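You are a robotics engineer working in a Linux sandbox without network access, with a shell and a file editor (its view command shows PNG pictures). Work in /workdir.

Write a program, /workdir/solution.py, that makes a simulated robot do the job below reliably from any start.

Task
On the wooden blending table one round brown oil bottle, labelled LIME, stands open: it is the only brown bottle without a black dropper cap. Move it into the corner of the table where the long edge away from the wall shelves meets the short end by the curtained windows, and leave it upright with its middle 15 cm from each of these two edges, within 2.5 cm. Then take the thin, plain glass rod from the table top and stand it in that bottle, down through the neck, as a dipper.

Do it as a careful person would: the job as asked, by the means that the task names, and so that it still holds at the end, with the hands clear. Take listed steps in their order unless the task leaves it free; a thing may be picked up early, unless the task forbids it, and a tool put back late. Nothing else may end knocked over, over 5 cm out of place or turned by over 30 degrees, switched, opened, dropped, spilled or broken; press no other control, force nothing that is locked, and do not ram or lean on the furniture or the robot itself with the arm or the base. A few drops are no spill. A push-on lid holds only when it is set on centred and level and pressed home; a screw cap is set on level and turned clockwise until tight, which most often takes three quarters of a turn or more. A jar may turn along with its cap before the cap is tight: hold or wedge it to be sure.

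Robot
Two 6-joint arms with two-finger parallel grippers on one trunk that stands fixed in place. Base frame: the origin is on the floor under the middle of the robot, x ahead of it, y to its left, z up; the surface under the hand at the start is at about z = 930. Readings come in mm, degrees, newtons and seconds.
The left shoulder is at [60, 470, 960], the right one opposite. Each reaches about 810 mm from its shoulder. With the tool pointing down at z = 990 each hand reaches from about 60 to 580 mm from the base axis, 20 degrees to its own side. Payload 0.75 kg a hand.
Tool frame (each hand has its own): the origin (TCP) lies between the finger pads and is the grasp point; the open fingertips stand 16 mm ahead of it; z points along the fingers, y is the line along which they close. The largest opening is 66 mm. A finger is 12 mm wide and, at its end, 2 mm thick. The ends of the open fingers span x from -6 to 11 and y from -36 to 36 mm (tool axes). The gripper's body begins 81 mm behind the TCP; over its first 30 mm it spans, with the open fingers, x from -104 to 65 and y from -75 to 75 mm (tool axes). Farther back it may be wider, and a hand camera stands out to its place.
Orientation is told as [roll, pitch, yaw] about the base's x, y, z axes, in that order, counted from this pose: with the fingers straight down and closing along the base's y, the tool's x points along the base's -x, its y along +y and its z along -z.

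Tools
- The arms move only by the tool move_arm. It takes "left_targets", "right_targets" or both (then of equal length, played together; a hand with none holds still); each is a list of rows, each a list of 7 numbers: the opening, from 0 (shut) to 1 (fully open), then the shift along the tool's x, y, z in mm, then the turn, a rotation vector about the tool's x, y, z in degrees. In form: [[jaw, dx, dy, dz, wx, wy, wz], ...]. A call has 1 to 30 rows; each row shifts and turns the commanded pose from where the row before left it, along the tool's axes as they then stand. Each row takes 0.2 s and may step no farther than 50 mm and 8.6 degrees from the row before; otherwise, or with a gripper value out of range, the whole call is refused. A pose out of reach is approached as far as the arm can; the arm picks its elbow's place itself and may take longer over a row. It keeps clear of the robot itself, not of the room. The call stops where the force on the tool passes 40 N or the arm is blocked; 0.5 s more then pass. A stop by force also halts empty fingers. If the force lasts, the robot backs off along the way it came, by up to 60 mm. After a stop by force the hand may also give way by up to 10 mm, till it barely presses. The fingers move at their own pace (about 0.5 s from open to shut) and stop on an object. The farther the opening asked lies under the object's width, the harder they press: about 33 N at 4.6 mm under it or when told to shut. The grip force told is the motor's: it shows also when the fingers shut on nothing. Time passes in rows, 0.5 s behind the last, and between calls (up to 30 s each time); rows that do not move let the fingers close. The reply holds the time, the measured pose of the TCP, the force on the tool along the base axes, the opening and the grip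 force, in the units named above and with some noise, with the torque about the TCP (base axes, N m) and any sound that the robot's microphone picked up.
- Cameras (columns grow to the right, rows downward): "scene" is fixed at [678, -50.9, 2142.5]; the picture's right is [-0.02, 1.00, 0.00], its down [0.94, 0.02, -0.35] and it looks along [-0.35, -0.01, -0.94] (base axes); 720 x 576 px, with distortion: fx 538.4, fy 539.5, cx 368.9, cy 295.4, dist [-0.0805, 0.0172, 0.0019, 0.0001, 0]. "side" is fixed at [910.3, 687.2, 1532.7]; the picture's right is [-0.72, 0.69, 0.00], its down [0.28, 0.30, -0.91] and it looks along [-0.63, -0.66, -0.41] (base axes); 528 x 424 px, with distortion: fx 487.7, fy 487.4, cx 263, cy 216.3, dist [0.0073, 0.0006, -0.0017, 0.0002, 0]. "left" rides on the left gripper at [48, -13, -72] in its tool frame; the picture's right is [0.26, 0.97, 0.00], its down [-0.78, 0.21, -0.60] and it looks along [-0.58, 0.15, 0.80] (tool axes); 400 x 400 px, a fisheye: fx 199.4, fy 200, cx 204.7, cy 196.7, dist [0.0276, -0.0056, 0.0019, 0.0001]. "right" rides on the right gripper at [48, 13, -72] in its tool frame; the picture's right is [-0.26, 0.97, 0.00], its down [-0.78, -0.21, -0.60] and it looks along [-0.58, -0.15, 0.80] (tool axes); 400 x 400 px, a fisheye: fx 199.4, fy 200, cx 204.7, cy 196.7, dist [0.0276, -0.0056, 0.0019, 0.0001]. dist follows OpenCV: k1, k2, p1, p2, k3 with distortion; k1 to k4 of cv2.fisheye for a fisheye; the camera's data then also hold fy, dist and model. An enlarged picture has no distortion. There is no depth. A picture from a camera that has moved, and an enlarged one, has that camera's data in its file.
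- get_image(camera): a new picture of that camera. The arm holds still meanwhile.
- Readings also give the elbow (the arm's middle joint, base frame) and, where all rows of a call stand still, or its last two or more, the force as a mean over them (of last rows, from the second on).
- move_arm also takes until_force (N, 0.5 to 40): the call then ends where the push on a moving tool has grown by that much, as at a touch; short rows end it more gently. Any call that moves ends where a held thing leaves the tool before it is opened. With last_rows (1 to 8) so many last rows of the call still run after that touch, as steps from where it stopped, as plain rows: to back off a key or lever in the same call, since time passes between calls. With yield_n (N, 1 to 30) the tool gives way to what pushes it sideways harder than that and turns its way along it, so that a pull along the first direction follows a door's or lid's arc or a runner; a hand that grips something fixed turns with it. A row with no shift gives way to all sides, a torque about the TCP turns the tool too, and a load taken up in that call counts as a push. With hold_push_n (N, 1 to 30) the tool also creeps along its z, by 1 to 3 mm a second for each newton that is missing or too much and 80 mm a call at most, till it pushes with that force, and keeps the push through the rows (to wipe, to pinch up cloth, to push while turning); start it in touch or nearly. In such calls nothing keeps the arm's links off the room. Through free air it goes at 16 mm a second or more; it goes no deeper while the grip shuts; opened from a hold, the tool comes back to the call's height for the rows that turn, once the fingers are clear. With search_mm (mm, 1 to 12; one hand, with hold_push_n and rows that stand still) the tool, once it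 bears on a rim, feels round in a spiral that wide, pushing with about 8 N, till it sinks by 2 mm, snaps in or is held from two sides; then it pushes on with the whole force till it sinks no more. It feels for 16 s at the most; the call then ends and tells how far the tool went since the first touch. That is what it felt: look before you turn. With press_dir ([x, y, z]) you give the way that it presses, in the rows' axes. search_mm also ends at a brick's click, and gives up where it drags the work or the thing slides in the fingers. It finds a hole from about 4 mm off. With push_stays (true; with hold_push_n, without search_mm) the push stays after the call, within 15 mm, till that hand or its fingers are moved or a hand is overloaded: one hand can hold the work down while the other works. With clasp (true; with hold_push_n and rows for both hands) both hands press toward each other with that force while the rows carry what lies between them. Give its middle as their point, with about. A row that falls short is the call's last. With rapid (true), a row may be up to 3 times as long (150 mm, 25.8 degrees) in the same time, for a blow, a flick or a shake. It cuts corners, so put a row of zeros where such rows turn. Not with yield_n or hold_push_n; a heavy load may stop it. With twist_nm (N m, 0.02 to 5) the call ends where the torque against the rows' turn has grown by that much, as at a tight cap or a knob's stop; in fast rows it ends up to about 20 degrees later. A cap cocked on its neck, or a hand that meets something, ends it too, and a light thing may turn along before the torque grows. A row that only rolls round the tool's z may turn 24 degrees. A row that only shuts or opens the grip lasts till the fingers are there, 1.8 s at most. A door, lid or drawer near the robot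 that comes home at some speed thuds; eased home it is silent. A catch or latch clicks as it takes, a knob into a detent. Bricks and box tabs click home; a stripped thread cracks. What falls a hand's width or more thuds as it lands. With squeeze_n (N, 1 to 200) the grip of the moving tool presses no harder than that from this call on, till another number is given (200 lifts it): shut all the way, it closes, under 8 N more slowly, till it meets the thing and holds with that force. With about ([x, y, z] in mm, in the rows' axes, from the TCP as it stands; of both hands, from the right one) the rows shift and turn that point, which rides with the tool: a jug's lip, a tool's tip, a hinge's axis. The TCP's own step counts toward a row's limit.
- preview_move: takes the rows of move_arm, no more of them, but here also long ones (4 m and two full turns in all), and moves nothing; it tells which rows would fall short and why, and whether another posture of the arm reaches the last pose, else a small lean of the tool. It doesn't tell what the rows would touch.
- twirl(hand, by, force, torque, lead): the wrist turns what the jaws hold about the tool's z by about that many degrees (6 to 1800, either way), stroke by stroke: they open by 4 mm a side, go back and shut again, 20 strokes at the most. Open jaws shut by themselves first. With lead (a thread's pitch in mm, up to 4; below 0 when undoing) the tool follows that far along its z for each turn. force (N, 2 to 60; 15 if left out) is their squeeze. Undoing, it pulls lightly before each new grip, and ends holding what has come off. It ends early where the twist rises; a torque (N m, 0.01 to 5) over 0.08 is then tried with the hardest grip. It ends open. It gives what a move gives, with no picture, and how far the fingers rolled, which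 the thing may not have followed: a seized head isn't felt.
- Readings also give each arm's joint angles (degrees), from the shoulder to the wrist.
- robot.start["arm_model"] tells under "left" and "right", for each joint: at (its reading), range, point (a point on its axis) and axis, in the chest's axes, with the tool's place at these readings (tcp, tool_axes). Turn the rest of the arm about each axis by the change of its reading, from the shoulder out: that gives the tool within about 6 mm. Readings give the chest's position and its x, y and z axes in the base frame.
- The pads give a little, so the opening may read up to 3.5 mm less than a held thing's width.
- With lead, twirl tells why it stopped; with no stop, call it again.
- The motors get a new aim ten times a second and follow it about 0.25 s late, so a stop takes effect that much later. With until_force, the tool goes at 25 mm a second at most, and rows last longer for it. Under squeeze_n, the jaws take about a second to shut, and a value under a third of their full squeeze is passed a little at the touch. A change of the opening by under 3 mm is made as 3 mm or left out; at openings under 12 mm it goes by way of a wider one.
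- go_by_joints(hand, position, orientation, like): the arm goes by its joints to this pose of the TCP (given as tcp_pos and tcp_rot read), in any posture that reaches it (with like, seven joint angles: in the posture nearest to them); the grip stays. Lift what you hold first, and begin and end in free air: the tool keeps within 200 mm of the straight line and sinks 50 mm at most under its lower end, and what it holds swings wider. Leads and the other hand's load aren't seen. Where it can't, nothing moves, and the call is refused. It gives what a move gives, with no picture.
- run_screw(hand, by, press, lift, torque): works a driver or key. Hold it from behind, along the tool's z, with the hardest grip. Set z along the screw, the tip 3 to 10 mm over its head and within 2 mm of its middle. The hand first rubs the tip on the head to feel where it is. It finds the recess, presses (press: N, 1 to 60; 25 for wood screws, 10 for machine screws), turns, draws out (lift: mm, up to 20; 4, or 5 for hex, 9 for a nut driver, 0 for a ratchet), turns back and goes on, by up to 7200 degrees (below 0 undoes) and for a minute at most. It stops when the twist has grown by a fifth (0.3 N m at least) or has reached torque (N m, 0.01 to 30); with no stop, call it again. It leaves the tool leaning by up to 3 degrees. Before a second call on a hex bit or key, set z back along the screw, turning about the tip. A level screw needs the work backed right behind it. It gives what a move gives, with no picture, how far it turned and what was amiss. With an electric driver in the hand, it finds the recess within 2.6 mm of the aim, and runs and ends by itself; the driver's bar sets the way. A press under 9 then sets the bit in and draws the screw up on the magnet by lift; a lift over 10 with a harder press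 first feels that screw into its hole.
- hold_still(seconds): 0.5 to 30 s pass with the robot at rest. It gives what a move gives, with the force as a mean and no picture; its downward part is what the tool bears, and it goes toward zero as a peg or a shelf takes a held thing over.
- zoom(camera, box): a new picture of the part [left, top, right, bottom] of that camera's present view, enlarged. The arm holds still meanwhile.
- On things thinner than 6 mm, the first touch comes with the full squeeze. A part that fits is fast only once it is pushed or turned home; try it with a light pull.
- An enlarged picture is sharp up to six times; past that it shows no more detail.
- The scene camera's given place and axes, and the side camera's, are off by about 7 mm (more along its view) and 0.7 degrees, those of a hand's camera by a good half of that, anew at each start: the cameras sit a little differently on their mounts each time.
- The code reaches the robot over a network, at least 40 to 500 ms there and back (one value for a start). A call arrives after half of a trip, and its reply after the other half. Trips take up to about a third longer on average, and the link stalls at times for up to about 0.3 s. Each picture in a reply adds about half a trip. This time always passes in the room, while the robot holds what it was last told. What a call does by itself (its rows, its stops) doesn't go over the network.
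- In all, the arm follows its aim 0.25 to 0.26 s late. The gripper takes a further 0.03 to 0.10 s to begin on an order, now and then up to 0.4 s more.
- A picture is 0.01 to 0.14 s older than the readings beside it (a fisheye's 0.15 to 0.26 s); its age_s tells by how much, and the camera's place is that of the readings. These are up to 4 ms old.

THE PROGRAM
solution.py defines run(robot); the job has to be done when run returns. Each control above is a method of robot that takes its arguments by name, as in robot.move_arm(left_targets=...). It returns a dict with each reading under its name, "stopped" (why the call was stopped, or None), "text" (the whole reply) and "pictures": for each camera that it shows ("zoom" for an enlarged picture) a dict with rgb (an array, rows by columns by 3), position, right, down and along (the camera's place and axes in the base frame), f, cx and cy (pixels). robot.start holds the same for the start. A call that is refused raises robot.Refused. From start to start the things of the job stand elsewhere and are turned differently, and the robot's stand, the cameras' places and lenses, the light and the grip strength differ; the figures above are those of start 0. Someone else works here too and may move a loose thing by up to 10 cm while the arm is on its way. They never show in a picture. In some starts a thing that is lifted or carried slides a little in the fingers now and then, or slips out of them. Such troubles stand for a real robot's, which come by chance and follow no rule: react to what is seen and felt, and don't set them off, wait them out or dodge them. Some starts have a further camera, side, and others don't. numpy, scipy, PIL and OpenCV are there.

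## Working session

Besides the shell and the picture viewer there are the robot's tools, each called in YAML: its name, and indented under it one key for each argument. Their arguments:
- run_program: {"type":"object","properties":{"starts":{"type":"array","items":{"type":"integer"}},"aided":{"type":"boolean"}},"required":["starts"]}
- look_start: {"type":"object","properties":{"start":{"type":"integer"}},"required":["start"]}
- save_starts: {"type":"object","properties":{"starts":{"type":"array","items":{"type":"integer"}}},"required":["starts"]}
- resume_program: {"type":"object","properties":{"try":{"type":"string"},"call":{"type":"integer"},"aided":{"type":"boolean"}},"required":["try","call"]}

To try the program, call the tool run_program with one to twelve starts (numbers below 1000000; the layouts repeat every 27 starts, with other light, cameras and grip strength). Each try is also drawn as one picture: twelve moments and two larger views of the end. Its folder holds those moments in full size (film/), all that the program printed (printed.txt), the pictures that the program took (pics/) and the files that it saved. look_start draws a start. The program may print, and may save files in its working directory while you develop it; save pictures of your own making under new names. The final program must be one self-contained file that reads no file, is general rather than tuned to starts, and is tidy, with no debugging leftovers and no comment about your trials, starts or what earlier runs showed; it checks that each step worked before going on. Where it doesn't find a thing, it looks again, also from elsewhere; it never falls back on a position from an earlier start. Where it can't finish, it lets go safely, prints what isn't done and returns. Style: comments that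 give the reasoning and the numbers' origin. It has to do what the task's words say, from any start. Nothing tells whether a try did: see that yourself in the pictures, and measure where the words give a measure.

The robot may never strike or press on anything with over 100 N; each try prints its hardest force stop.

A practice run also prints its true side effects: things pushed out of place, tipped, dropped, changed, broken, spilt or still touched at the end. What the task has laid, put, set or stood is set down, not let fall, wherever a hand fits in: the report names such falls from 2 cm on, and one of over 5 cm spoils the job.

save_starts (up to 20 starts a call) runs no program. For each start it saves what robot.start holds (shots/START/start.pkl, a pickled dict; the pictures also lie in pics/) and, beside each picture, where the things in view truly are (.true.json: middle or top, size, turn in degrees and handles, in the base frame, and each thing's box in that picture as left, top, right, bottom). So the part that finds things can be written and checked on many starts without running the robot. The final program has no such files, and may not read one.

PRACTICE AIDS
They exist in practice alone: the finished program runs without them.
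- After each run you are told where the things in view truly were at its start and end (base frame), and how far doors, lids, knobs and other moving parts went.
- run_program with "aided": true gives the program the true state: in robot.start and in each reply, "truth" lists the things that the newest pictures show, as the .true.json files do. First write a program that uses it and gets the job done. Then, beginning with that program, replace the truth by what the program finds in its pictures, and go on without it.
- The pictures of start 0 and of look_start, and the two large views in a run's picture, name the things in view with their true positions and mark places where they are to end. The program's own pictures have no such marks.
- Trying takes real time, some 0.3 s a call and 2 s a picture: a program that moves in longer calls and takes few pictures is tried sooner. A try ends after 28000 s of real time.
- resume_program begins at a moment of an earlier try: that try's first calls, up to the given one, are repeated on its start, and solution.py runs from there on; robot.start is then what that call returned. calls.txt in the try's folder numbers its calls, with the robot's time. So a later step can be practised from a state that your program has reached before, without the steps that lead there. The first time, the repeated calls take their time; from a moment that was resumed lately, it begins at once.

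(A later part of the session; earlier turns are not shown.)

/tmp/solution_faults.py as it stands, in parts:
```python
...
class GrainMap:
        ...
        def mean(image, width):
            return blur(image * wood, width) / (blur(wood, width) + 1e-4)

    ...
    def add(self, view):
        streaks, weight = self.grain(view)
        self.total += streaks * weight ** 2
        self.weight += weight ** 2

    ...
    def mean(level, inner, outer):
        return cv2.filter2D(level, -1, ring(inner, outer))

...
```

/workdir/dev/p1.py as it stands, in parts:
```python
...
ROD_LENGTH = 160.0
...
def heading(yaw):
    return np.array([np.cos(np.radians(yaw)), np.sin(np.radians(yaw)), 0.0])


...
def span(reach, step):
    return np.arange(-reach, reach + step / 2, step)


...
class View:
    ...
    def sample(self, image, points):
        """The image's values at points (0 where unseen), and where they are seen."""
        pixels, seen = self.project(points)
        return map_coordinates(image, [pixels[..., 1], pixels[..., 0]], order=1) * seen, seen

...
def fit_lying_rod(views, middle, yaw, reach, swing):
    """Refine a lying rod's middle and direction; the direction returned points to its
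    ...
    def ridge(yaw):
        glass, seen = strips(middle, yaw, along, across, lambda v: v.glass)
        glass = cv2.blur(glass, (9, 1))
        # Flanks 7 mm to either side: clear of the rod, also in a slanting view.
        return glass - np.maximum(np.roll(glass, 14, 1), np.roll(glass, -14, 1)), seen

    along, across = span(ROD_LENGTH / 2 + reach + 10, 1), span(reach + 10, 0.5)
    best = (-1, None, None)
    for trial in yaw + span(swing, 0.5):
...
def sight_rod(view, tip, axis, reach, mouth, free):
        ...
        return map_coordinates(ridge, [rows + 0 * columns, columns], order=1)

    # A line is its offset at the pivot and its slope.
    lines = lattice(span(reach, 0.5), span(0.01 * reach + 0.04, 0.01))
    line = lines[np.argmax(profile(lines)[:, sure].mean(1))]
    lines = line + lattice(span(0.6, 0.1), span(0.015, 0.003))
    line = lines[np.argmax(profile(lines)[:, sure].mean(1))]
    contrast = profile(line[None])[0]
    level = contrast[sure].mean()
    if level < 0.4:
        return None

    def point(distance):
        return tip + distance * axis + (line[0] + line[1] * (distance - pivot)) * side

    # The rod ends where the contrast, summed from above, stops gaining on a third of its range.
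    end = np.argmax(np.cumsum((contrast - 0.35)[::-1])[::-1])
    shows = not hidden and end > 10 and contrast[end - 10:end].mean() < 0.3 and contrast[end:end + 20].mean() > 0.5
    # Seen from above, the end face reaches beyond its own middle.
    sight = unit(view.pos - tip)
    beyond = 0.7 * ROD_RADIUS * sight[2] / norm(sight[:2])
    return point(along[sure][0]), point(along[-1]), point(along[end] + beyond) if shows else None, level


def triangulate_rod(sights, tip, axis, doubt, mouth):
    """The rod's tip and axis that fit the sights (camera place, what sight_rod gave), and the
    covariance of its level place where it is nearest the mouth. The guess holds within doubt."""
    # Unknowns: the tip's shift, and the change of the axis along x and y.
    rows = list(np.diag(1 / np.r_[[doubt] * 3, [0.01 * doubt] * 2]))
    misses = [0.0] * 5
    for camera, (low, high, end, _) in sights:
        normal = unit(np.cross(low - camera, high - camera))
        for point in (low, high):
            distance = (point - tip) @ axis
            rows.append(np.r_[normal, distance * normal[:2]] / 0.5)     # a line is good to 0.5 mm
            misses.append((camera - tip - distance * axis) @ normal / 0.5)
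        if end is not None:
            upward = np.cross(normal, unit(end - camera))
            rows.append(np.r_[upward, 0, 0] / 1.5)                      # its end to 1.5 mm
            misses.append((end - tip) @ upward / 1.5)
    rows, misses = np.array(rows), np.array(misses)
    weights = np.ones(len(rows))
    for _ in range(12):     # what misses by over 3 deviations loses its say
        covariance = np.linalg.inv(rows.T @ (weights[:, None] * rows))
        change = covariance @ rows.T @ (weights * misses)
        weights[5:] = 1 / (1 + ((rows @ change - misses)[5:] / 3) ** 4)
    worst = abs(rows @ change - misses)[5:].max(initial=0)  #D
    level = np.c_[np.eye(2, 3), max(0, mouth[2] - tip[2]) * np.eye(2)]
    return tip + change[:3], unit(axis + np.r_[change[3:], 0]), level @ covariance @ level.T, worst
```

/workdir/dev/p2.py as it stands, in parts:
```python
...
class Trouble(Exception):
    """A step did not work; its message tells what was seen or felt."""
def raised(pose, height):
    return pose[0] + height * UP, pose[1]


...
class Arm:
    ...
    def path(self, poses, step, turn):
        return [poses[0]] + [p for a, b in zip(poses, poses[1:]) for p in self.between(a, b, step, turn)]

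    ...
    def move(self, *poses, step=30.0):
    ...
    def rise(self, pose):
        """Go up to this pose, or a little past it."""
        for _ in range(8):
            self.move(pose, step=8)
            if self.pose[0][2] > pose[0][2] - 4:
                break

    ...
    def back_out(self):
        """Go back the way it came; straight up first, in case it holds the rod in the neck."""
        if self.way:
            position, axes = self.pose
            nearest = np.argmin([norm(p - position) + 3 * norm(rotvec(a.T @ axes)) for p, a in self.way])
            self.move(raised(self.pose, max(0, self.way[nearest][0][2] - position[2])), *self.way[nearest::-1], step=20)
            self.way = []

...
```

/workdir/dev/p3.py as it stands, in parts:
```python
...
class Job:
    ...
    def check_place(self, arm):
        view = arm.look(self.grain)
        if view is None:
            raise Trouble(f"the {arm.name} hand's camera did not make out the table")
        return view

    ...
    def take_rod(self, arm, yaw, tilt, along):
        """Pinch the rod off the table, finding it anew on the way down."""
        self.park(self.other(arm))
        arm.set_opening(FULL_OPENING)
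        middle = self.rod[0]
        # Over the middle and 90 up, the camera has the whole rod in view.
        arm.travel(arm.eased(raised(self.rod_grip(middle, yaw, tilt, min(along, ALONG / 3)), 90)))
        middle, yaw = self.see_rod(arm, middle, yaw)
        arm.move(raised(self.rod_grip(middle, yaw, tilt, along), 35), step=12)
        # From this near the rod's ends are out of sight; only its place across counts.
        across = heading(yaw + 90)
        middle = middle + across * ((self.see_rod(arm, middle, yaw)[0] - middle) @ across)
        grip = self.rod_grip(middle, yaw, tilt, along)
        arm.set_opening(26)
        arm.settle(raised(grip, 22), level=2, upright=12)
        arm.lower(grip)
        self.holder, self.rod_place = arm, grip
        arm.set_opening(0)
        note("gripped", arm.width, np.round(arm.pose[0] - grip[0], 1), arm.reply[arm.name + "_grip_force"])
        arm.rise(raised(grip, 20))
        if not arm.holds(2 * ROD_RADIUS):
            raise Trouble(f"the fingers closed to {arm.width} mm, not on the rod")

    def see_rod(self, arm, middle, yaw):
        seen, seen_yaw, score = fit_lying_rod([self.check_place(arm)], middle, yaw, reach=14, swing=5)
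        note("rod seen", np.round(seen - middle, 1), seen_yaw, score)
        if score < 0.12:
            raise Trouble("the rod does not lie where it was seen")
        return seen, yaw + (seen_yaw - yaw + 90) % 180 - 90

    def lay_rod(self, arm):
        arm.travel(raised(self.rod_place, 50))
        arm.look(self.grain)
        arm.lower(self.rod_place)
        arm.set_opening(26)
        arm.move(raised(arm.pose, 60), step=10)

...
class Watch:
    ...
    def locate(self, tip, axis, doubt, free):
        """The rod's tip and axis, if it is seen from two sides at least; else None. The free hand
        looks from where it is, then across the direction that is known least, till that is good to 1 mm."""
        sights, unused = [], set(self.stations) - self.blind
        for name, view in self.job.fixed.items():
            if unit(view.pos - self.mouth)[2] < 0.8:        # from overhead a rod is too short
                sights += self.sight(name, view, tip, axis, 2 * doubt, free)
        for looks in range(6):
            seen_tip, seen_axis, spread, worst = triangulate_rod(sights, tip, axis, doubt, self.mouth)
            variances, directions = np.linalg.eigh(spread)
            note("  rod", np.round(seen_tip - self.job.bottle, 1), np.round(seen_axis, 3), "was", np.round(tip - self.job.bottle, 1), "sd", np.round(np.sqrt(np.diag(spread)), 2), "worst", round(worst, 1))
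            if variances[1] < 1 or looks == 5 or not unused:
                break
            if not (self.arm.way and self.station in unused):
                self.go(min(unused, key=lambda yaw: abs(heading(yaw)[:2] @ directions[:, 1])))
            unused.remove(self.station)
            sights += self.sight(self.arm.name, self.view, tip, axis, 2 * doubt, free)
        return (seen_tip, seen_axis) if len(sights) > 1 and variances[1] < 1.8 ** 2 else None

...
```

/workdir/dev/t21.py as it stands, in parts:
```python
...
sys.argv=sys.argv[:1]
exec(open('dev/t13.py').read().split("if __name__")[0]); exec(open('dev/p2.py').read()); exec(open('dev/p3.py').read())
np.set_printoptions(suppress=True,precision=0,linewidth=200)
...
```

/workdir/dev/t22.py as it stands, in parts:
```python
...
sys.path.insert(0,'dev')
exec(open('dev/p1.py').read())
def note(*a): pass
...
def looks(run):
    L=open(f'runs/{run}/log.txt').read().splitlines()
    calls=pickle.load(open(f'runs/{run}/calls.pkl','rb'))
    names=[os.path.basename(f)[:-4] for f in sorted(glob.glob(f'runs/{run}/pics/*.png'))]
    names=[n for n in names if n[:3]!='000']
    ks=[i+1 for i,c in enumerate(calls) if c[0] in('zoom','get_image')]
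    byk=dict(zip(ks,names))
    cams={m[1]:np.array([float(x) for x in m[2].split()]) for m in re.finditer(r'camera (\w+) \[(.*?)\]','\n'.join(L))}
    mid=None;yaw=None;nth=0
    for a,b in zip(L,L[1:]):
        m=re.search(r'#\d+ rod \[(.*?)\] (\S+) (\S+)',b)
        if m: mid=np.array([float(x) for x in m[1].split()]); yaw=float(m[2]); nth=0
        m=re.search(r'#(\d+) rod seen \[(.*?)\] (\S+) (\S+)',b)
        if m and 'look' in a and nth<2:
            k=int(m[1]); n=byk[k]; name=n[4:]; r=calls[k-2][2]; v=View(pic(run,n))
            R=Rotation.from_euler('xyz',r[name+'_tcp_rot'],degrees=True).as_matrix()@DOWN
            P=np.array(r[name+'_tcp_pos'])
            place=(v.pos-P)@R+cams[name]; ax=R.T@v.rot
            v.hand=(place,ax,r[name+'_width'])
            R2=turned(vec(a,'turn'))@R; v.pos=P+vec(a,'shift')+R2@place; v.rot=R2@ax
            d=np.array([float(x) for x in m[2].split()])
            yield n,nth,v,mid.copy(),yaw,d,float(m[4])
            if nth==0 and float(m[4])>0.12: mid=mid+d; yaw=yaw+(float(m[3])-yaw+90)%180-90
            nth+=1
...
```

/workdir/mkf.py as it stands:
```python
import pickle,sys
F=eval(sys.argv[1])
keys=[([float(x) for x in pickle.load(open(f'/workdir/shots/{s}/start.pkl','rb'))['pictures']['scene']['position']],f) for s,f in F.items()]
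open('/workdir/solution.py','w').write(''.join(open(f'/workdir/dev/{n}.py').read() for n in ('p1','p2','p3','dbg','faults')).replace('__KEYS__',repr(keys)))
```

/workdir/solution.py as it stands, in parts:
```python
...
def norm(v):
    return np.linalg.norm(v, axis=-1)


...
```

View /workdir/v/a.png

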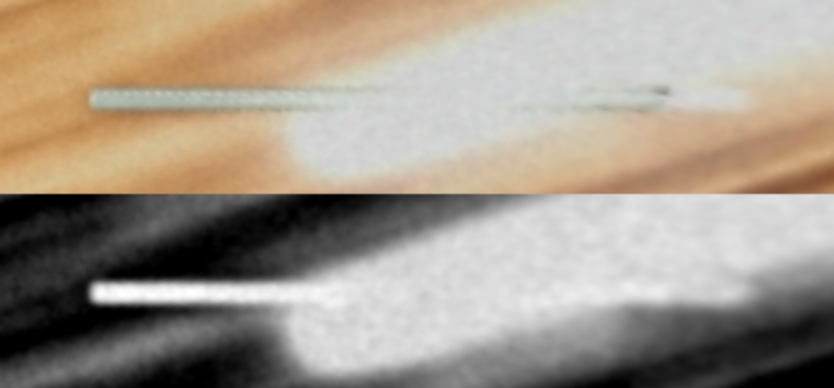

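```bash
cd /workdir && python3 - <<'EOF'
import re
p=open('dev/p1.py').read()
old='''        # Flanks 7 mm to either side: clear of the rod, also in a slanting view.
        return glass - np.maximum(np.roll(glass, 14, 1), np.roll(glass, -14, 1)), seen
'''
new='''        # Flanks 7 mm to either side: clear of the rod, also in a slanting view.
        # Where they are as pale as glass, a lamp's glare hides whatever lies there.
        flanks = np.maximum(np.roll(glass, 14, 1), np.roll(glass, -14, 1))
        return glass - flanks, seen * (flanks < 0.7)
'''
assert old in p
open('dev/p1.py','w').write(p.replace(old,new))

p=open('dev/p2.py').read()
old='''            self.move(raised(self.pose, max(0, self.way[nearest][0][2] - position[2])), *self.way[nearest::-1], step=20)
'''
new='''            self.rise(raised(self.pose, max(0, self.way[nearest][0][2] - position[2])))
            self.move(*self.way[nearest::-1], step=20)
'''
assert old in p
open('dev/p2.py','w').write(p.replace(old,new))

p=open('dev/p3.py').read()
old=p[p.index('    def see_rod(self'):p.index('    def lay_rod(self')]
new='''    def see_rod(self, arm, middle, yaw):
        view = self.check_place(arm)
        seen, seen_yaw, score = fit_lying_rod([view], middle, yaw, reach=14, swing=5)
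        note("rod seen", np.round(seen - middle, 1), seen_yaw, score)
        if score > 0.12:
            return seen, yaw + (seen_yaw - yaw + 90) % 180 - 90
        # Bare wood in its place shows that it has gone; under a lamp's glare the last sight stands.
        wood, visible = view.sample(view.wood, middle + span(ROD_LENGTH / 2, 2)[:, None] * heading(yaw))
        if wood.sum() >= 0.25 * visible.sum():
            raise Trouble("the rod does not lie where it was seen")
        return middle, yaw

'''
open('dev/p3.py','w').write(p.replace(old,new))
EOF
cat > dev/t23.py <<'EOF'
import sys; sys.path.insert(0,'dev')
from t22 import *
from multiprocessing import Pool
def one(run):
    out=[]
    try:
        for n,nth,v,mid,yaw,d,s in looks(run):
            m2,y2,s2=fit_lying_rod([v],mid,yaw,14,5)
            wood,vis=v.sample(v.wood,mid+span(80,2)[:,None]*heading(yaw))
            e=m2-mid
            out.append((run,n,nth,round(s,2),round(float(s2),2),round(d@heading(yaw),1),round(e@heading(yaw),1),round(d@heading(yaw+90),1),round(e@heading(yaw+90),1),round(wood.sum()/max(vis.sum(),1),2),vis.sum()))
    except Exception as ex: out.append((run,'ERR',repr(ex)))
    return out
runs=[os.path.basename(r) for r in sorted(glob.glob('runs/01[4-9]_*')) if os.path.exists(r+'/calls.pkl')]
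with Pool(4) as p: R=sum(p.map(one,runs),[])
print(len(R))
for r in R:
    if r[1]=='ERR' or r[3]<0.2 or r[4]<0.2 or abs(r[7]-r[8])>1 or (r[2]==0 and abs(r[5]-r[6])>3): print(*r)
EOF
time python3 dev/t23.py
```

```text
157
014_start10 165_right 1 -0.01 -0.01 -105.3 -105.3 17.6 17.6 1.0 62
014_start8 133_right 0 -0.03 -0.0 -103.4 -102.3 26.7 23.5 1.0 74
015_start18 095_right 1 -0.02 -0.02 -105.7 -105.7 14.8 14.8 1.0 66
016_start5401 108_right 1 -0.02 -0.02 -104.8 -104.8 20.4 20.4 1.0 65
016_start8112 103_right 1 -0.01 -0.01 -105.3 -105.3 17.6 17.6 1.0 62
017_start13 146_right 1 -0.02 -0.02 -105.7 -104.2 14.8 23.1 1.0 69
017_start3 169_right 0 0.51 0.51 2.0 4.0 -0.0 -1.5 0.01 81
017_start3 254_right 1 0.41 0.41 -4.0 -3.0 0.5 -1.0 0.0 63
017_start3 332_right 0 0.5 0.5 2.0 4.0 -0.5 -2.0 0.09 81
017_start8 131_right 0 -0.03 -0.03 -103.6 -104.0 25.8 24.0 1.0 72
019_start10 106_right 1 -0.01 -0.01 -104.9 -104.8 19.4 20.4 1.0 62
019_start11 109_right 1 -0.02 -0.02 -105.5 -105.3 15.8 17.6 1.0 66
019_start3 106_right 1 -0.01 -0.01 -104.8 -105.1 20.4 18.5 1.0 61
019_start9 223_left 0 0.11 0.13 -104.0 -1.0 -2.6 1.5 0.0 81
019_start9 269_left 0 0.1 0.12 -104.0 -2.0 -3.0 1.0 0.0 81
019_start9 313_left 0 0.09 0.12 -104.0 -1.0 -3.5 1.0 0.0 81
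019_start9 358_left 0 0.11 0.12 -102.0 -1.0 -1.9 1.5 0.0 81
019_start9 392_left 0 0.09 0.12 -104.0 -1.1 -3.3 2.5 0.0 81
019_start9 436_left 0 0.11 0.13 -104.0 -1.0 -2.9 1.0 0.0 81
019_start9 480_left 0 0.11 0.14 -104.0 -1.0 -2.6 1.0 0.0 81
real	0m6.302s
user	0m11.836s
sys	0m0.281s
```

```bash
cd /workdir && cat >> dev/t23.py <<'EOF'
print('second looks along:',sorted(float(r[6]) for r in R if r[1]!='ERR' and r[2]==1 and r[4]>0.12))
print('second looks across:',sorted(float(r[8]) for r in R if r[1]!='ERR' and r[2]==1 and r[4]>0.12))
print('vis',sorted(int(r[10]) for r in R if r[1]!='ERR' and r[2]==1 and r[4]>0.12))
print('first looks along:',sorted(float(r[6]) for r in R if r[1]!='ERR' and r[2]==0 and r[4]>0.12))
EOF
python3 dev/t23.py | tail -4; for r in 014_start10 014_start8 015_start18 016_start5401 016_start8112 017_start13 019_start11 019_start3; do echo $r; grep -E "#[0-9]+ rod \[" runs/$r/log.txt; done
```

```text
second looks along: [-5.0, -4.0, -4.0, -3.0, -3.0, -1.0, -1.0, -1.0, -1.0, -1.0, -1.0, -1.0, 0.0, -0.0, 0.0, -0.0, 0.0, 0.0, -0.0, 0.0, 0.0, 0.0, 0.0, 0.0, 0.0, -0.0, 0.0, 0.0, 0.0, 0.0, 0.0, 0.0, 0.0, 0.0, 1.0, 1.0, 1.0, 1.0, 1.0, 1.0, 1.0, 1.0, 1.0, 1.0, 1.0, 1.0, 1.0, 1.0, 1.0, 2.0, 2.0, 2.0, 2.0, 2.0, 2.0, 2.0, 2.0, 3.0, 3.0, 3.0, 3.0, 3.0, 3.0, 4.0, 4.0, 5.0]
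second looks across: [-1.5, -1.5, -1.5, -1.0, -1.0, -1.0, -1.0, -1.0, -1.0, -1.0, -1.0, -1.0, -1.0, -1.0, -1.0, -1.0, -1.0, -1.0, -1.0, -0.5, -0.5, -0.5, -0.5, -0.5, -0.5, -0.5, -0.5, -0.5, -0.5, -0.5, -0.5, -0.5, -0.5, -0.5, -0.5, -0.5, -0.5, -0.5, -0.5, -0.5, -0.5, -0.5, -0.5, -0.5, -0.5, -0.5, -0.4, -0.4, -0.0, 0.0, 0.0, -0.0, 0.0, 0.0, 0.0, 0.0, -0.0, 0.0, -0.0, 0.5, 0.5, 0.5, 0.5, 0.5, 1.5, 2.0]
vis [52, 54, 56, 57, 58, 59, 60, 60, 60, 61, 61, 61, 62, 62, 62, 62, 62, 62, 62, 62, 63, 63, 63, 63, 63, 63, 63, 63, 63, 63, 63, 63, 63, 64, 64, 64, 64, 64, 64, 64, 64, 64, 65, 65, 65, 65, 65, 66, 66, 66, 66, 66, 66, 66, 67, 67, 68, 69, 69, 69, 69, 69, 75, 81, 81, 81]
first looks along: [-1.0, -1.0, -1.0, -1.0, -1.0, -1.0, -1.0, -1.0, -0.0, 0.0, 0.0, 0.0, -0.0, 0.0, 0.0, 0.0, 0.0, 0.0, 0.0, 0.0, 1.0, 1.0, 1.0, 1.0, 1.0, 1.0, 1.0, 1.0, 1.0, 1.0, 1.0, 1.0, 1.0, 1.0, 1.0, 1.0, 1.0, 1.0, 1.0, 2.0, 2.0, 2.0, 2.0, 2.0, 2.0, 2.0, 2.0, 2.0, 2.0, 2.0, 2.0, 2.0, 2.0, 2.0, 2.0, 2.0, 3.0, 3.0, 3.0, 3.0, 3.0, 3.0, 3.0, 3.0, 3.0, 3.0, 3.0, 4.0, 4.0, 4.0, 4.0, 4.0, 4.0, 4.0, 4.0, 5.0, 5.0]
014_start10
 208.6 #88 rod [ 309.  -200.6  933. ] 1.0 0.39780763
 370.4 #177 rod [ 322.  -264.4  933. ] 4.0 0.45364928
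014_start8
 100.8 #45 rod [ 342. -169.  933.] 0.5 0.43157184
 273.0 #139 rod [ 343.  -144.5  933. ] -0.5 0.45983768
015_start18
  50.6 #28 rod [ 348.  -208.5  933. ] 0.5 0.4213623
 175.5 #101 rod [ 347.  -301.8  933. ] 4.0 0.4625719
016_start5401
  57.8 #30 rod [ 347. -148.  933.] 0.0 0.44827566
 209.0 #112 rod [ 354.  -224.3  933. ] 5.0 0.45729616
016_start8112
  56.8 #30 rod [ 324.  -129.5  933. ] 0.0 0.42916277
 197.7 #108 rod [348.  -61.3 933. ] 358.5 0.4504479
017_start13
  62.7 #30 rod [ 347. -146.  933.] 0.5 0.45734665
 146.1 #61 rod [ 346. -146.  933.] 0.5 0.45114174
 324.0 #146 rod [329.  -95.9 933. ] -1.0 0.4702652
019_start11
  55.4 #30 rod [352. -99. 933.] 0.0 0.43726704
 200.9 #114 rod [ 430.  -157.4  933. ] 0.5 0.42645895
 383.5 #220 rod [ 431.  -156.5  933. ] 0.5 0.43659943
019_start3
  51.1 #30 rod [ 327. -161.  933.] -0.5 0.4539827
 184.3 #113 rod [351.  -63.5 933. ] 354.5 0.38799083
 283.1 #169 rod [388. -82. 933.] 17.0 0.37601998
```

```bash
cd /workdir && python3 - <<'EOF'
p=open('dev/p3.py').read()
old=p[p.index('    def see_rod(self'):p.index('    def lay_rod(self')]
new='''    def see_rod(self, arm, middle, yaw):
        view = self.check_place(arm)
        seen, seen_yaw, score = fit_lying_rod([view], middle, yaw, reach=14, swing=5)
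        note("rod seen", np.round(seen - middle, 1), seen_yaw, score)
        wood, visible = view.sample(view.wood, middle + span(ROD_LENGTH / 2, 2)[:, None] * heading(yaw))
        if score < 0.12 and wood.sum() < 0.25 * visible.sum():
            return middle, yaw      # neither rod nor wood: under a lamp's glare the last sight stands
        if score < 0.12 or norm(seen - middle) > 20:
            raise Trouble("the rod does not lie where it was seen")
        return seen, yaw + (seen_yaw - yaw + 90) % 180 - 90

'''
p=p.replace(old,new)
p=p.replace("# From this near the rod's ends are out of sight; only its place across counts.","# From this near one of the rod's ends is out of sight; only its place across counts.")
open('dev/p3.py','w').write(p)
EOF
python3 mkf.py "{10:('rim',[0,7,0]),9:('drop',3),4:('rim',[7,0,0]),5:('rim',[0,-8,0]),16:('rim',[-7,0,0])}" && python3 -m py_compile solution.py && echo ok
```

```text
ok
```

run_program:
  starts: [10,9,4,5,16]

```text
start 10: the program ran to its end; ended at 519 s after 310 calls; force stops 0; side effects: none; picture: runs/020_start10/film.png
truly, at the start (base frame, mm): dropper bottle middle [417.0, -75.0, 977.0], turned 138.0 degrees; blending table left end top [360.0, -300.0, 930.0], turned -90.0 degrees; glass rod middle [340.0, -200.0, 933.0], turned -90.0 degrees; dropper cap middle [527.0, -200.0, 1004.0], turned -126.0 degrees; dropper cap middle [420.0, -400.0, 985.0], turned -90.0 degrees; dropper bottle middle [527.0, -200.0, 977.0], turned -126.0 degrees; dropper cap middle [575.0, -105.0, 1004.0], turned -73.0 degrees; dropper cap middle [568.0, -341.0, 1004.0], turned 72.0 degrees; dropper cap middle [568.0, -394.0, 1004.0], turned -133.0 degrees; dropper bottle middle [575.0, -105.0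, 977.0], turned -73.0 degrees; dropper bottle middle [568.0, -341.0, 977.0], turned 72.0 degrees; dropper cap middle [622.0, -303.0, 1004.0], turned 142.0 degrees; dropper cap middle [562.0, -444.0, 1004.0], turned -43.0 degrees; dropper bottle middle [622.0, -210.0, 994.0], turned 35.0 degrees; dropper bottle middle [568.0, -394.0, 977.0], turned -133.0 degrees; dropper cap middle [650.0, -115.0, 1004.0], turned -168.0 degrees
truly, at the end (base frame, mm): dropper bottle middle [378.0, 103.0, 977.0], turned 145.0 degrees; blending table left end top [360.0, -300.0, 930.0], turned -90.0 degrees; glass rod middle [379.0, 103.0, 1014.0], turned 95.0 degrees; dropper cap middle [420.0, -400.0, 985.0], turned -90.0 degrees; dropper cap middle [562.0, -444.0, 1004.0], turned -43.0 degrees; dropper cap middle [568.0, -394.0, 1004.0], turned -133.0 degrees; dropper cap middle [576.0, -505.0, 1004.0], turned 167.0 degrees; dropper bottle middle [562.0, -444.0, 977.0], turned -43.0 degrees; dropper cap middle [568.0, -341.0, 1004.0], turned 72.0 degrees; dropper bottle middle [568.0, -394.0, 977.0], turned -133.0 degrees; dropper bottle middle [576.0, -505.0, 977.0], turned 167.0 degrees; dropper bottle middle [568.0, -341.0, 977.0], turned 72.0 degrees; dropper cap middle [527.0, -200.0, 1004.0], turned -126.0 degrees; dropper bottle middle [527.0, -200.0, 977.0], turned -126.0 degrees
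Trouble: the rod does not lie where it was seen
Trouble: the rod met the bottle on its way down

start 9: the program ran to its end; ended at 641 s after 363 calls; force stops 0; side effects: none; picture: runs/020_start9/film.png
truly, at the start (base frame, mm): dropper bottle middle [457.0, 38.0, 977.0], turned 86.0 degrees; blending table left end top [410.0, -100.0, 930.0], turned -90.0 degrees; glass rod middle [390.0, 0.0, 933.0], turned -90.0 degrees; dropper cap middle [470.0, -200.0, 985.0], turned -90.0 degrees; dropper cap middle [626.0, -305.0, 1004.0], turned 167.0 degrees; dropper cap middle [625.0, 95.0, 1004.0], turned -73.0 degrees; dropper cap middle [577.0, 1.0, 1004.0], turned -126.0 degrees; dropper cap middle [612.0, -243.0, 1004.0], turned -43.0 degrees; dropper bottle middle [626.0, -305.0, 977.0], turned 167.0 degrees; dropper bottle middle [625.0, 95.0, 977.0], turned -73.0 degrees; dropper bottle middle [577.0, 1.0, 977.0], turned -126.0 degrees; dropper bottle middle [612.0, -243.0, 977.0], turned -43.0 degrees; dropper cap middle [684.0, 238.0, 1004.0], turned -123.0 degrees; dropper cap middle [618.0, -194.0, 1004.0], turned -133.0 degrees; dropper cap middle [700.0, 181.0, 1004.0], turned 147.0 degrees
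truly, at the end (base frame, mm): dropper bottle middle [434.0, 292.0, 977.0], turned 110.0 degrees; blending table left end top [410.0, -100.0, 930.0], turned -90.0 degrees; glass rod middle [435.0, 291.0, 1014.0], turned -175.0 degrees; dropper cap middle [470.0, -200.0, 985.0], turned -90.0 degrees; dropper cap middle [626.0, -305.0, 1004.0], turned 167.0 degrees
Trouble: the rod does not lie where it was seen
Trouble: injected: held thing left the tool

start 4: the program ran to its end; ended at 600 s after 314 calls; force stops 0; side effects: none; picture: runs/020_start4/film.png
truly, at the start (base frame, mm): dropper bottle middle [557.0, -144.0, 977.0], turned 81.0 degrees; blending table left end top [460.0, -250.0, 930.0], turned -90.0 degrees; glass rod middle [440.0, -150.0, 933.0], turned -90.0 degrees; dropper cap middle [520.0, -350.0, 985.0], turned -90.0 degrees; dropper cap middle [627.0, -149.0, 1004.0], turned -126.0 degrees; dropper bottle middle [627.0, -149.0, 977.0], turned -126.0 degrees; dropper cap middle [668.0, -291.0, 1004.0], turned 72.0 degrees; dropper cap middle [675.0, -55.0, 1004.0], turned -73.0 degrees; dropper cap middle [668.0, -344.0, 1004.0], turned -133.0 degrees
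truly, at the end (base frame, mm): dropper bottle middle [488.0, 142.0, 977.0], turned 124.0 degrees; blending table left end top [460.0, -250.0, 930.0], turned -90.0 degrees; glass rod middle [487.0, 144.0, 1014.0], turned -30.0 degrees; dropper cap middle [520.0, -350.0, 985.0], turned -90.0 degrees
Trouble: the rod met the bottle on its way down

start 5: the program ran to its end; ended at 328 s after 205 calls; force stops 0; side effects: none; picture: runs/020_start5/film.png
truly, at the start (base frame, mm): dropper bottle middle [514.0, 18.0, 977.0], turned -84.0 degrees; blending table left end top [360.0, -250.0, 930.0], turned -90.0 degrees; glass rod middle [340.0, -150.0, 933.0], turned -90.0 degrees; dropper cap middle [420.0, -350.0, 985.0], turned -90.0 degrees; dropper cap middle [562.0, -393.0, 1004.0], turned -43.0 degrees; dropper cap middle [576.0, -455.0, 1004.0], turned 167.0 degrees; dropper cap middle [568.0, -344.0, 1004.0], turned -133.0 degrees; dropper bottle middle [562.0, -393.0, 977.0], turned -43.0 degrees; dropper bottle middle [576.0, -455.0, 977.0], turned 167.0 degrees; dropper cap middle [568.0, -291.0, 1004.0], turned 72.0 degrees; dropper bottle middle [568.0, -344.0, 977.0], turned -133.0 degrees; dropper bottle middle [568.0, -291.0, 977.0], turned 72.0 degrees; dropper cap middle [623.0, -252.0, 1004.0], turned 142.0 degrees; dropper bottle middle [666.0, -450.0, 994.0], turned 146.0 degrees; dropper bottle middle [666.0, -501.0, 994.0], turned -145.0 degrees; dropper cap middle [527.0, -149.0, 1004.0], turned -126.0 degrees
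truly, at the end (base frame, mm): dropper bottle middle [383.0, 146.0, 977.0], turned -52.0 degrees; blending table left end top [360.0, -250.0, 930.0], turned -90.0 degrees; glass rod middle [384.0, 144.0, 1014.0], turned -42.0 degrees; dropper cap middle [420.0, -350.0, 985.0], turned -90.0 degrees; dropper cap middle [562.0, -393.0, 1004.0], turned -43.0 degrees; dropper cap middle [576.0, -455.0, 1004.0], turned 167.0 degrees; dropper cap middle [568.0, -344.0, 1004.0], turned -133.0 degrees; dropper bottle middle [562.0, -393.0, 977.0], turned -43.0 degrees; dropper bottle middle [576.0, -455.0, 977.0], turned 167.0 degrees; dropper cap middle [568.0, -291.0, 1004.0], turned 72.0 degrees; dropper bottle middle [568.0, -344.0, 977.0], turned -133.0 degrees; dropper bottle middle [568.0, -291.0, 977.0], turned 72.0 degrees
Trouble: the fingers closed to 0.0 mm, not on the rod

start 16: the program ran to its end; ended at 392 s after 249 calls; force stops 0; side effects: none; picture: runs/020_start16/film.png
truly, at the start (base frame, mm): dropper bottle middle [502.0, -144.0, 977.0], turned 159.0 degrees; blending table left end top [360.0, -350.0, 930.0], turned -90.0 degrees; glass rod middle [340.0, -250.0, 933.0], turned -90.0 degrees; dropper cap middle [527.0, -250.0, 1004.0], turned -126.0 degrees; dropper cap middle [575.0, -155.0, 1004.0], turned -73.0 degrees; dropper bottle middle [527.0, -250.0, 977.0], turned -126.0 degrees; dropper cap middle [420.0, -450.0, 985.0], turned -90.0 degrees; dropper bottle middle [575.0, -155.0, 977.0], turned -73.0 degrees; dropper cap middle [568.0, -391.0, 1004.0], turned 72.0 degrees; dropper cap middle [650.0, -165.0, 1004.0], turned -168.0 degrees; dropper cap middle [622.0, -353.0, 1004.0], turned 142.0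 degrees; dropper bottle middle [622.0, -260.0, 994.0], turned 35.0 degrees; dropper cap middle [568.0, -444.0, 1004.0], turned -133.0 degrees; dropper bottle middle [568.0, -391.0, 977.0], turned 72.0 degrees; dropper cap middle [650.0, -69.0, 1004.0], turned 147.0 degrees; dropper cap middle [634.0, -12.0, 1004.0], turned -123.0 degrees
truly, at the end (base frame, mm): dropper bottle middle [383.0, 44.0, 977.0], turned -120.0 degrees; blending table left end top [360.0, -350.0, 930.0], turned -90.0 degrees; glass rod middle [381.0, 45.0, 1014.0], turned -41.0 degrees; dropper cap middle [420.0, -450.0, 985.0], turned -90.0 degrees; dropper cap middle [562.0, -494.0, 1004.0], turned -43.0 degrees; dropper cap middle [568.0, -444.0, 1004.0], turned -133.0 degrees; dropper cap middle [568.0, -391.0, 1004.0], turned 72.0 degrees; dropper cap middle [576.0, -555.0, 1004.0], turned 167.0 degrees; dropper bottle middle [562.0, -494.0, 977.0], turned -43.0 degrees; dropper bottle middle [568.0, -444.0, 977.0], turned -133.0 degrees; dropper cap middle [527.0, -250.0, 1004.0], turned -126.0 degrees; dropper bottle middle [568.0, -391.0, 977.0], turned 72.0 degrees; dropper bottle middle [576.0, -555.0, 977.0], turned 167.0 degrees; dropper bottle middle [527.0, -250.0, 977.0], turned -126.0 degrees; dropper cap middle [622.0, -353.0, 1004.0], turned 142.0 degrees
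Trouble: the rod met the bottle on its way down
```

```bash
cd /workdir && python3 brief.py 020; grep -n -B32 -A3 "fingers closed" runs/020_start5/log.txt | cut -c1-150; grep -E "#[0-9]+ rod \[" runs/020_start5/log.txt; grep -A14 INJECT runs/020_start5/log.txt | cut -c1-150
```

```text
== 020_start4 600.3 #314 real 1025 side
   320.3 #174 TROUBLE the rod met the bottle on its way down
    r23.8 l23.6 cz (0.0, 17.2) worst 0.3 none 0 / 18 lat 2.8 dz [-2, -1, 0, 0, 0, -2, 0, 0, 0] end [-1.1 1. 0.6] 0 [ -9.2 -11.2 6.5] ['2.3']
== 020_start5 328.2 #205 real 563 side
   148.1 #98 TROUBLE the fingers closed to 0.0 mm, not on the rod
    l23.3 cz (7.4, 10.5) worst 0.3 none 0 / 12 lat 4.3 dz [-5, -1, -1, 0, 0, 0] end [-0.7 -0.1 1.1] 0 [1.5 2.8 5.7] ['1.8']
== 020_start9 640.5 #363 real 1024 side
   133.5 #83 pass rod left -0.5 25 0 [390.  70. 930.] -45.0
   141.4 #87 TROUBLE the rod does not lie where it was seen
   217.0 #123 pass rod right 2.0 25 -38.0 [390.  70. 930.] 45.0
   344.9 #199    >> heard: thud, thud
   346.4 #200 TROUBLE injected: held thing left the tool
   429.9 #240 pass rod left 294.5 15 -38.0 [390.  70. 930.] -45.0
    l24.2 cz (6.5, 10.0) worst 0.4 none 0 / 12 lat 1.8 dz [6, -1, 0, 0, 0, 0] end [ 0.4 -0.5 -0.1] 0 [1. 0.2 7.8] ['1.7']
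== 020_start10 518.5 #310 real 886 side
   129.7 #86 TROUBLE the rod does not lie where it was seen
   261.5 #166 TROUBLE the rod met the bottle on its way down
    l22.9 cz (8.0, 9.1) worst 11.1 none 8 / 27 lat 2.4 dz [-10, 0, -1, -10, 0, -1, 0, 0, -5] end [ 0.8 -0.4 0.2] 0 [-0.8 1.6 3.8] ['0.8']
== 020_start16 390.8 #249 real 680 side
   207.9 #135 TROUBLE the rod met the bottle on its way down
    r22.9 cz (-5.5, 18.6) worst 0.2 none 0 / 18 lat 1.9 dz [-4, 0, 0, -6, 1, 0, 0, 0, 0] end [-0.6 0.1 1.2] 0 [ 0.1 -1.4 6.7] ['1.9']
35-  91.8 #55   carry [ 0.1 -0.   8.5]
36-  93.0 #56   carry [-0.  -0.4  9.1]
37-  94.2 #57   carry [-0.5  0.7  8.3]
38-  95.4 #58   carry [0.7 1.1 9.4]
39-  96.7 #59   carry [-0.5 -1.   7.6]
40-  97.9 #60   carry [-0.2  0.4  7.4]
41-  99.1 #61   carry [-0.6 -0.5  7.9]
42- 100.2 #63   look left at [390. 135. 994.] shift [ 2.4 -6.  -3.3] turn [-3.1  2.1  2.9]
43- 103.1 #65   lower [-1.4  0.4 20.2] 7 [ 2.5 -6.9  2. ]
44- 104.3 #66   lower [-1.5  0.6 17.4] 0 [ 0.5 -2.7  5.3]
45- 105.5 #67   lower [-1.3  0.6 12.1] 0 [ 0.1 -2.4  5.7]
46- 106.8 #68   lower [-1.4  0.7  5. ] 0 [ 0.2 -3.   4.9]
47- 108.0 #69   lower [-1.5  0.8 -0.3] 0 [ 0.8 -2.6  5.2]
48- 109.2 #70   lower [-0.4  0.4 -0.6] 4 [ 1.  -3.3  9.4]
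49- 110.5 #71   lower [ 0.2 -0.4 -1. ] 8 [-0.8 -1.7 12.2]
50- 111.7 #72   lower [ 0.5 -0.8 -1.1] 12 [-2.2 -1.7 14.6]
51- 112.9 #73 placed [ 0.4 -0.7 -1.1] 41.6
52- 117.3 #77   look left at [ 348.  145. 1066.] shift [ 1.5 -8.3 -3.2] turn [-2.8  2.2  2.7]
53- 117.3 #77 bottle seen [390.9 136.1 930. ] [-1.2  0.4  0. ] 0.7902156394957633
54- 117.3 #77 rod plan 25.0 right 0.5 10 -20.0 [-105.  -95.  -85.  -75.  -65.  -55.  -45.  -35.  -25.  -15.]
55- 129.2 #82   look right at [ 364. -159. 1022.] shift [ 2.7 -7.8  1.3] turn [ 4.2  1.7 -2.2]
56- 129.2 #82 rod seen [ 0.  -0.5  0. ] 0.5 0.5016737
57- 132.2 #85   look right at [ 385. -161.  997.] shift [ 2.7 -9.3  1.5] turn [ 5.2  1.5 -2. ]
58- 132.2 #85 rod seen [ 1.  -0.5  0. ] 181.0 0.43860412
59- 134.9 #87   settle right [ 0.3 -1.1  1. ] [0.3 0.  0.2] [1.8 1.  6.3]
60- 136.1 #88   lower [ 0.1  0.1 16.2] 0 [1.8 2.  5.6]
61- 137.3 #89   lower [0.4 0.8 9.5] 0 [1.2 1.4 5.8]
62- 138.5 #90   lower [0.  0.7 1.9] 0 [ 2.7  3.8 10.6]
63- 139.8 #91   lower [0.1 0.9 1.8] 4 [ 3.3  5.6 16.3]
64- 141.0 #92   lower [0.1 0.8 1.7] 8 [ 2.2  4.6 19.3]
65- 142.2 #93   lower [0.  0.9 1.7] 12 [ 1.   2.2 22.9]
66- 144.5 #95 gripped 0.0 [-0.8  3.7  1.8] 22.3
67: 148.1 #98 TROUBLE the fingers closed to 0.0 mm, not on the rod 
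68- 159.7 #107   look right at [ 307. -434. 1159.] shift [ 9.7 -8.9  6.6] turn [ 4.2 -0.8 -1.6]
69- 165.3 #110   look right at [ 505. -368. 1149.] shift [ 10.8 -12.6   5.9] turn [ 3.6  0.3 -1.5]
70- 172.0 #113   look right at [ 270. -182. 1145.] shift [ 0.1 -9.   0.1] turn [ 4.1  2.8 -0.9]
  51.2 #30 rod [ 349. -160.  933.] 0.5 0.4143946
 199.7 #126 rod [354.  -85.1 933. ] 357.0 0.427986
 262.8 #167 INJECT rim
 265.7 #169   lower [-0.6  1.   1.6] 0 [ 5.6 15.9  0.2]
 265.7 #170    neck [ 1.3 -1.8  1.7] 1.07
 265.7 #170   sight side (0.83, False)
 265.7 #170   rod [-2.2 -7.5 74.6] [0.   0.01 1.  ] was [-0.8 -8.2 74.6] sd [1.19 2.3 ] worst 0.2
 265.7 #171    neck [-1.5 -3.7  0.3] 0.74
 265.7 #171   sight left (0.96, False)
 265.7 #171   rod [-0.6 -4.  74.5] [0.   0.02 1.  ] was [-0.8 -8.2 74.6] sd [0.5 0.5] worst 0.3
 265.7 #171   descend to 38.0
 267.5 #172   lower [-0.2 -4.3 42.7] 7 [1.9 5.5 3.3]
 268.7 #173   lower [ 0.2 -2.2 38.7] 0 [ -6.4 -17.6  -0.8]
 269.9 #174   lower [ 0.8 -0.3 32.1] 0 [ -7.1 -17.9  -0.5]
 271.1 #175   lower [ 1.1 -0.1 29.7] 0 [0.9 1.8 5.7]
 272.4 #176   lower [ 0.2 -0.2 23.2] 0 [1.6 2.3 4.9]
 273.6 #177   lower [-0.4  0.5 15.9] 0 [1.7 1.4 5.7]
```

```bash
cd /workdir && rm -rf dev_bak3 && cp -r dev dev_bak3 && cat > mkfinal.py <<'EOF'
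import re
src=''.join(open(f'dev/{n}.py').read() for n in ('p1','p2','p3'))
lines=[l for l in src.splitlines() if not re.match(r'\s*(note|dump)\(',l) and not l.endswith('#D')]
s='\n'.join(lines)+'\n'
def sub(a,b):
    global s
    assert s.count(a)==1,(a,s.count(a))
    s=s.replace(a,b)
sub("level @ covariance @ level.T, worst","level @ covariance @ level.T")
sub("seen_tip, seen_axis, spread, worst =","seen_tip, seen_axis, spread =")
sub("if shows else None, level\n","if shows else None\n")
sub("(low, high, end, _) in sights","(low, high, end) in sights")
sub("    level = contrast[sure].mean()\n    if level < 0.4:","    if contrast[sure].mean() < 0.4:")
open('final.py','w').write(s)
EOF
python3 mkfinal.py && python3 -m py_compile final.py && (python3 -m pyflakes final.py || true); wc final.py; awk 'length>120' final.py | wc -l; awk 'length>120{print FILENAME": "FNR": "length}' final.py; grep -n "note\|dump\|traceback\|start [0-9]" final.py
```

```text
 1424  9344 71942 final.py
5
final.py: 506: 121
final.py: 903: 124
final.py: 1068: 122
final.py: 1162: 123
final.py: 1424: 129
python3.13: No module named pyflakes
```

```bash
cd /workdir && cat > lint.py <<'EOF'
import ast,sys,builtins,collections,re
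src=open(sys.argv[1]).read(); T=ast.parse(src)
loads=collections.Counter(n.id for n in ast.walk(T) if isinstance(n,ast.Name) and isinstance(n.ctx,ast.Load))
attrs=collections.Counter(n.attr for n in ast.walk(T) if isinstance(n,ast.Attribute) and isinstance(n.ctx,ast.Load))
top=set()
for n in T.body:
    if isinstance(n,(ast.FunctionDef,ast.ClassDef)): top.add(n.name)
    elif isinstance(n,ast.Assign): top|={t.id for t in ast.walk(n) if isinstance(t,ast.Name) and isinstance(t.ctx,ast.Store)}
    elif isinstance(n,(ast.Import,ast.ImportFrom)): top|={(a.asname or a.name) for a in n.names}
print('unused top',[t for t in top if not loads[t]])
for c in T.body:
    if isinstance(c,ast.ClassDef):
        print(c.name,'unused methods',[f.name for f in c.body if isinstance(f,ast.FunctionDef) and not attrs[f.name] and f.name!='__init__'])
print('unused attrs',{n.attr for n in ast.walk(T) if isinstance(n,ast.Attribute) and isinstance(n.ctx,ast.Store) and not attrs[n.attr]})
fs=[f for f in T.body if isinstance(f,ast.FunctionDef)]+[f for c in T.body if isinstance(c,ast.ClassDef) for f in c.body if isinstance(f,ast.FunctionDef)]
for f in fs:
    st={n.id for n in ast.walk(f) if isinstance(n,ast.Name) and isinstance(n.ctx,ast.Store)}|{a.arg for n in ast.walk(f) if isinstance(n,ast.arguments) for a in n.args+([n.vararg] if n.vararg else [])}|{n.name for n in ast.walk(f) if isinstance(n,(ast.FunctionDef,ast.ExceptHandler)) and n is not f and n.name}
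    ld={n.id for n in ast.walk(f) if isinstance(n,ast.Name) and isinstance(n.ctx,ast.Load)}
    if st-ld-{'_','self'}: print(f.name,'unused',st-ld-{'_','self'})
    if ld-st-top-set(dir(builtins)): print(f.name,'UNDEFINED',ld-st-top-set(dir(builtins)))
EOF
python3 lint.py final.py; for n in 506 903 1068 1162 1424; do sed -n ${n}p final.py; done; grep -E "sight|  rod \[|descend|TROUBLE|INJECT|STAND" runs/020_start10/log.txt | cut -c1-140 | head -70
```

```text
unused top ['run']
View unused methods []
GrainMap unused methods []
Trouble unused methods []
Arm unused methods []
Job unused methods []
Watch unused methods []
unused attrs set()
try_move UNDEFINED {'step'}
move UNDEFINED {'step'}
        strip, seen = (a.reshape(len(along), -1) for a in view.sample(tint, tip + lattice(along, across) @ [axis, side]))
        return self.fixed_views(*(lattice(np.linspace(200, 700, 3), np.linspace(y, y + 550, 3), [TABLE_Z, TABLE_Z + CAPPED])
            spots = [spot for spot in self.free_spots() if norm(spot - self.bottle) > 60 and self.rod_distance(spot) > 70]
                 for arm in self.arms for flip in (0, 180) for tilt in (5, 15, 25, 35, 45) for along in (0, ALONG, -ALONG)]
    print("Not done: standing the rod in the bottle" + ("." if job.is_at_goal() else ", and moving the bottle into the corner."))
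 129.7 #86 TROUBLE the rod does not lie where it was seen 
 232.4 #140   sight scene (0.8, True)
 232.4 #141   sight side None
 232.4 #141   rod [ -5.3 -14.4 143.2] [-0.02  0.06  1.  ] was [ -4.6  -4.2 142.7] sd [10.97  0.67] worst 0.1
 243.3 #146   sight left (0.76, True)
 243.3 #146   rod [  7.2 -15.9 133.1] [-0.05  0.06  1.  ] was [ -4.6  -4.2 142.7] sd [0.6  0.63] worst 10.5
 246.3 #149   sight scene (0.72, True)
 246.3 #150   sight side None
 246.3 #150   rod [ -8.9   2.8 132.3] [ 0. -0.  1.] was [ -0.4   1.6 121.6] sd [3.99 0.6 ] worst 0.8
 246.3 #151   sight left (0.88, True)
 246.3 #151   rod [ -1.4   2.5 121.9] [ 0.01 -0.01  1.  ] was [ -0.4   1.6 121.6] sd [0.57 0.57] worst 9.4
 246.3 #151   descend to 103.0
 251.6 #156   sight scene (0.76, True)
 251.6 #157   sight side None
 251.6 #157   rod [  0.4  -1.3 102.7] [0.01 0.01 1.  ] was [ -0.   -0.9 103.3] sd [2.44 0.53] worst 0.1
 251.6 #158   sight left (0.91, True)
 251.6 #158   rod [  0.   -1.3 102.1] [0.01 0.01 1.  ] was [ -0.   -0.9 103.3] sd [0.52 0.52] worst 0.3
 251.6 #158   descend to 73.0
 251.6 #158 INJECT rim
 261.5 #166 TROUBLE the rod met the bottle on its way down 
 420.9 #249   sight scene (0.8, True)
 420.9 #250   sight side None
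 420.9 #250   rod [ -4.  -13.3 146.7] [-0.02  0.07  1.  ] was [ -1.9  -3.3 144.4] sd [10.99  0.68] worst 0.1
 431.7 #255   sight left (0.74, True)
 431.7 #255   rod [  7.3 -14.9 134.6] [-0.03  0.07  1.  ] was [ -1.9  -3.3 144.4] sd [0.6  0.64] worst 11.1
 433.5 #257   sight scene (0.73, True)
 433.5 #258   sight side None
 433.5 #258   rod [ -6.8   1.2 136.5] [-0.  0.  1.] was [  1.6   0.6 126. ] sd [4.  0.6] worst 0.8
 433.5 #259   sight left (0.88, True)
 433.5 #259   rod [  0.6   0.8 126.2] [-0.  0.  1.] was [  1.6   0.6 126. ] sd [0.57 0.57] worst 9.2
 433.5 #259   descend to 103.0
 439.0 #264   sight scene (0.77, True)
 439.0 #265   sight side None
 439.0 #265   rod [ -0.8  -0.8 103.4] [0.   0.01 1.  ] was [ -1.3  -0.7 104. ] sd [2.44 0.53] worst 0.1
 439.0 #266   sight left (0.91, True)
 439.0 #266   rod [ -0.3  -0.7 102.7] [0.01 0.01 1.  ] was [ -1.3  -0.7 104. ] sd [0.52 0.52] worst 0.8
 439.0 #266   descend to 73.0
 445.4 #272   sight scene (0.82, False)
 445.4 #273   sight side None
 445.4 #273   rod [-0.5 -0.7 70.4] [ 0. -0.  1.] was [-0.5 -0.3 70.4] sd [2.56 0.51] worst 0.0
 445.4 #274   sight left (0.94, False)
 445.4 #274   rod [-0.1 -0.8 70.4] [-0.01  0.    1.  ] was [-0.5 -0.3 70.4] sd [0.5 0.5] worst 0.1
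 445.4 #274   descend to 38.0
 451.8 #280   sight scene (0.83, False)
 451.8 #281   sight side None
 451.8 #281   rod [-1.1  0.6 37.5] [ 0. -0.  1.] was [-1.1  0.7 37.5] sd [2.86 0.48] worst 0.0
 451.8 #282   sight left (0.96, False)
 451.8 #282   rod [-0.7  0.5 37.5] [ 0. -0.  1.] was [-1.1  0.7 37.5] sd [0.47 0.47] worst 0.1
 451.8 #282   descend to 4.0
 499.3 #301   sight scene (0.85, False)
 499.3 #302   sight side (0.87, False)
 499.3 #302   rod [2.3 0.1 4.1] [-0.02 -0.01  1.  ] was [0. 0. 4.] sd [1.15 0.52] worst 0.1
 508.7 #307   sight left (0.93, False)
 508.7 #307   rod [ 1.5 -0.2 -1.2] [-0.01  0.    1.  ] was [0. 0. 4.] sd [0.51 0.41] worst 0.9
 508.7 #307 STANDING 0.8
```

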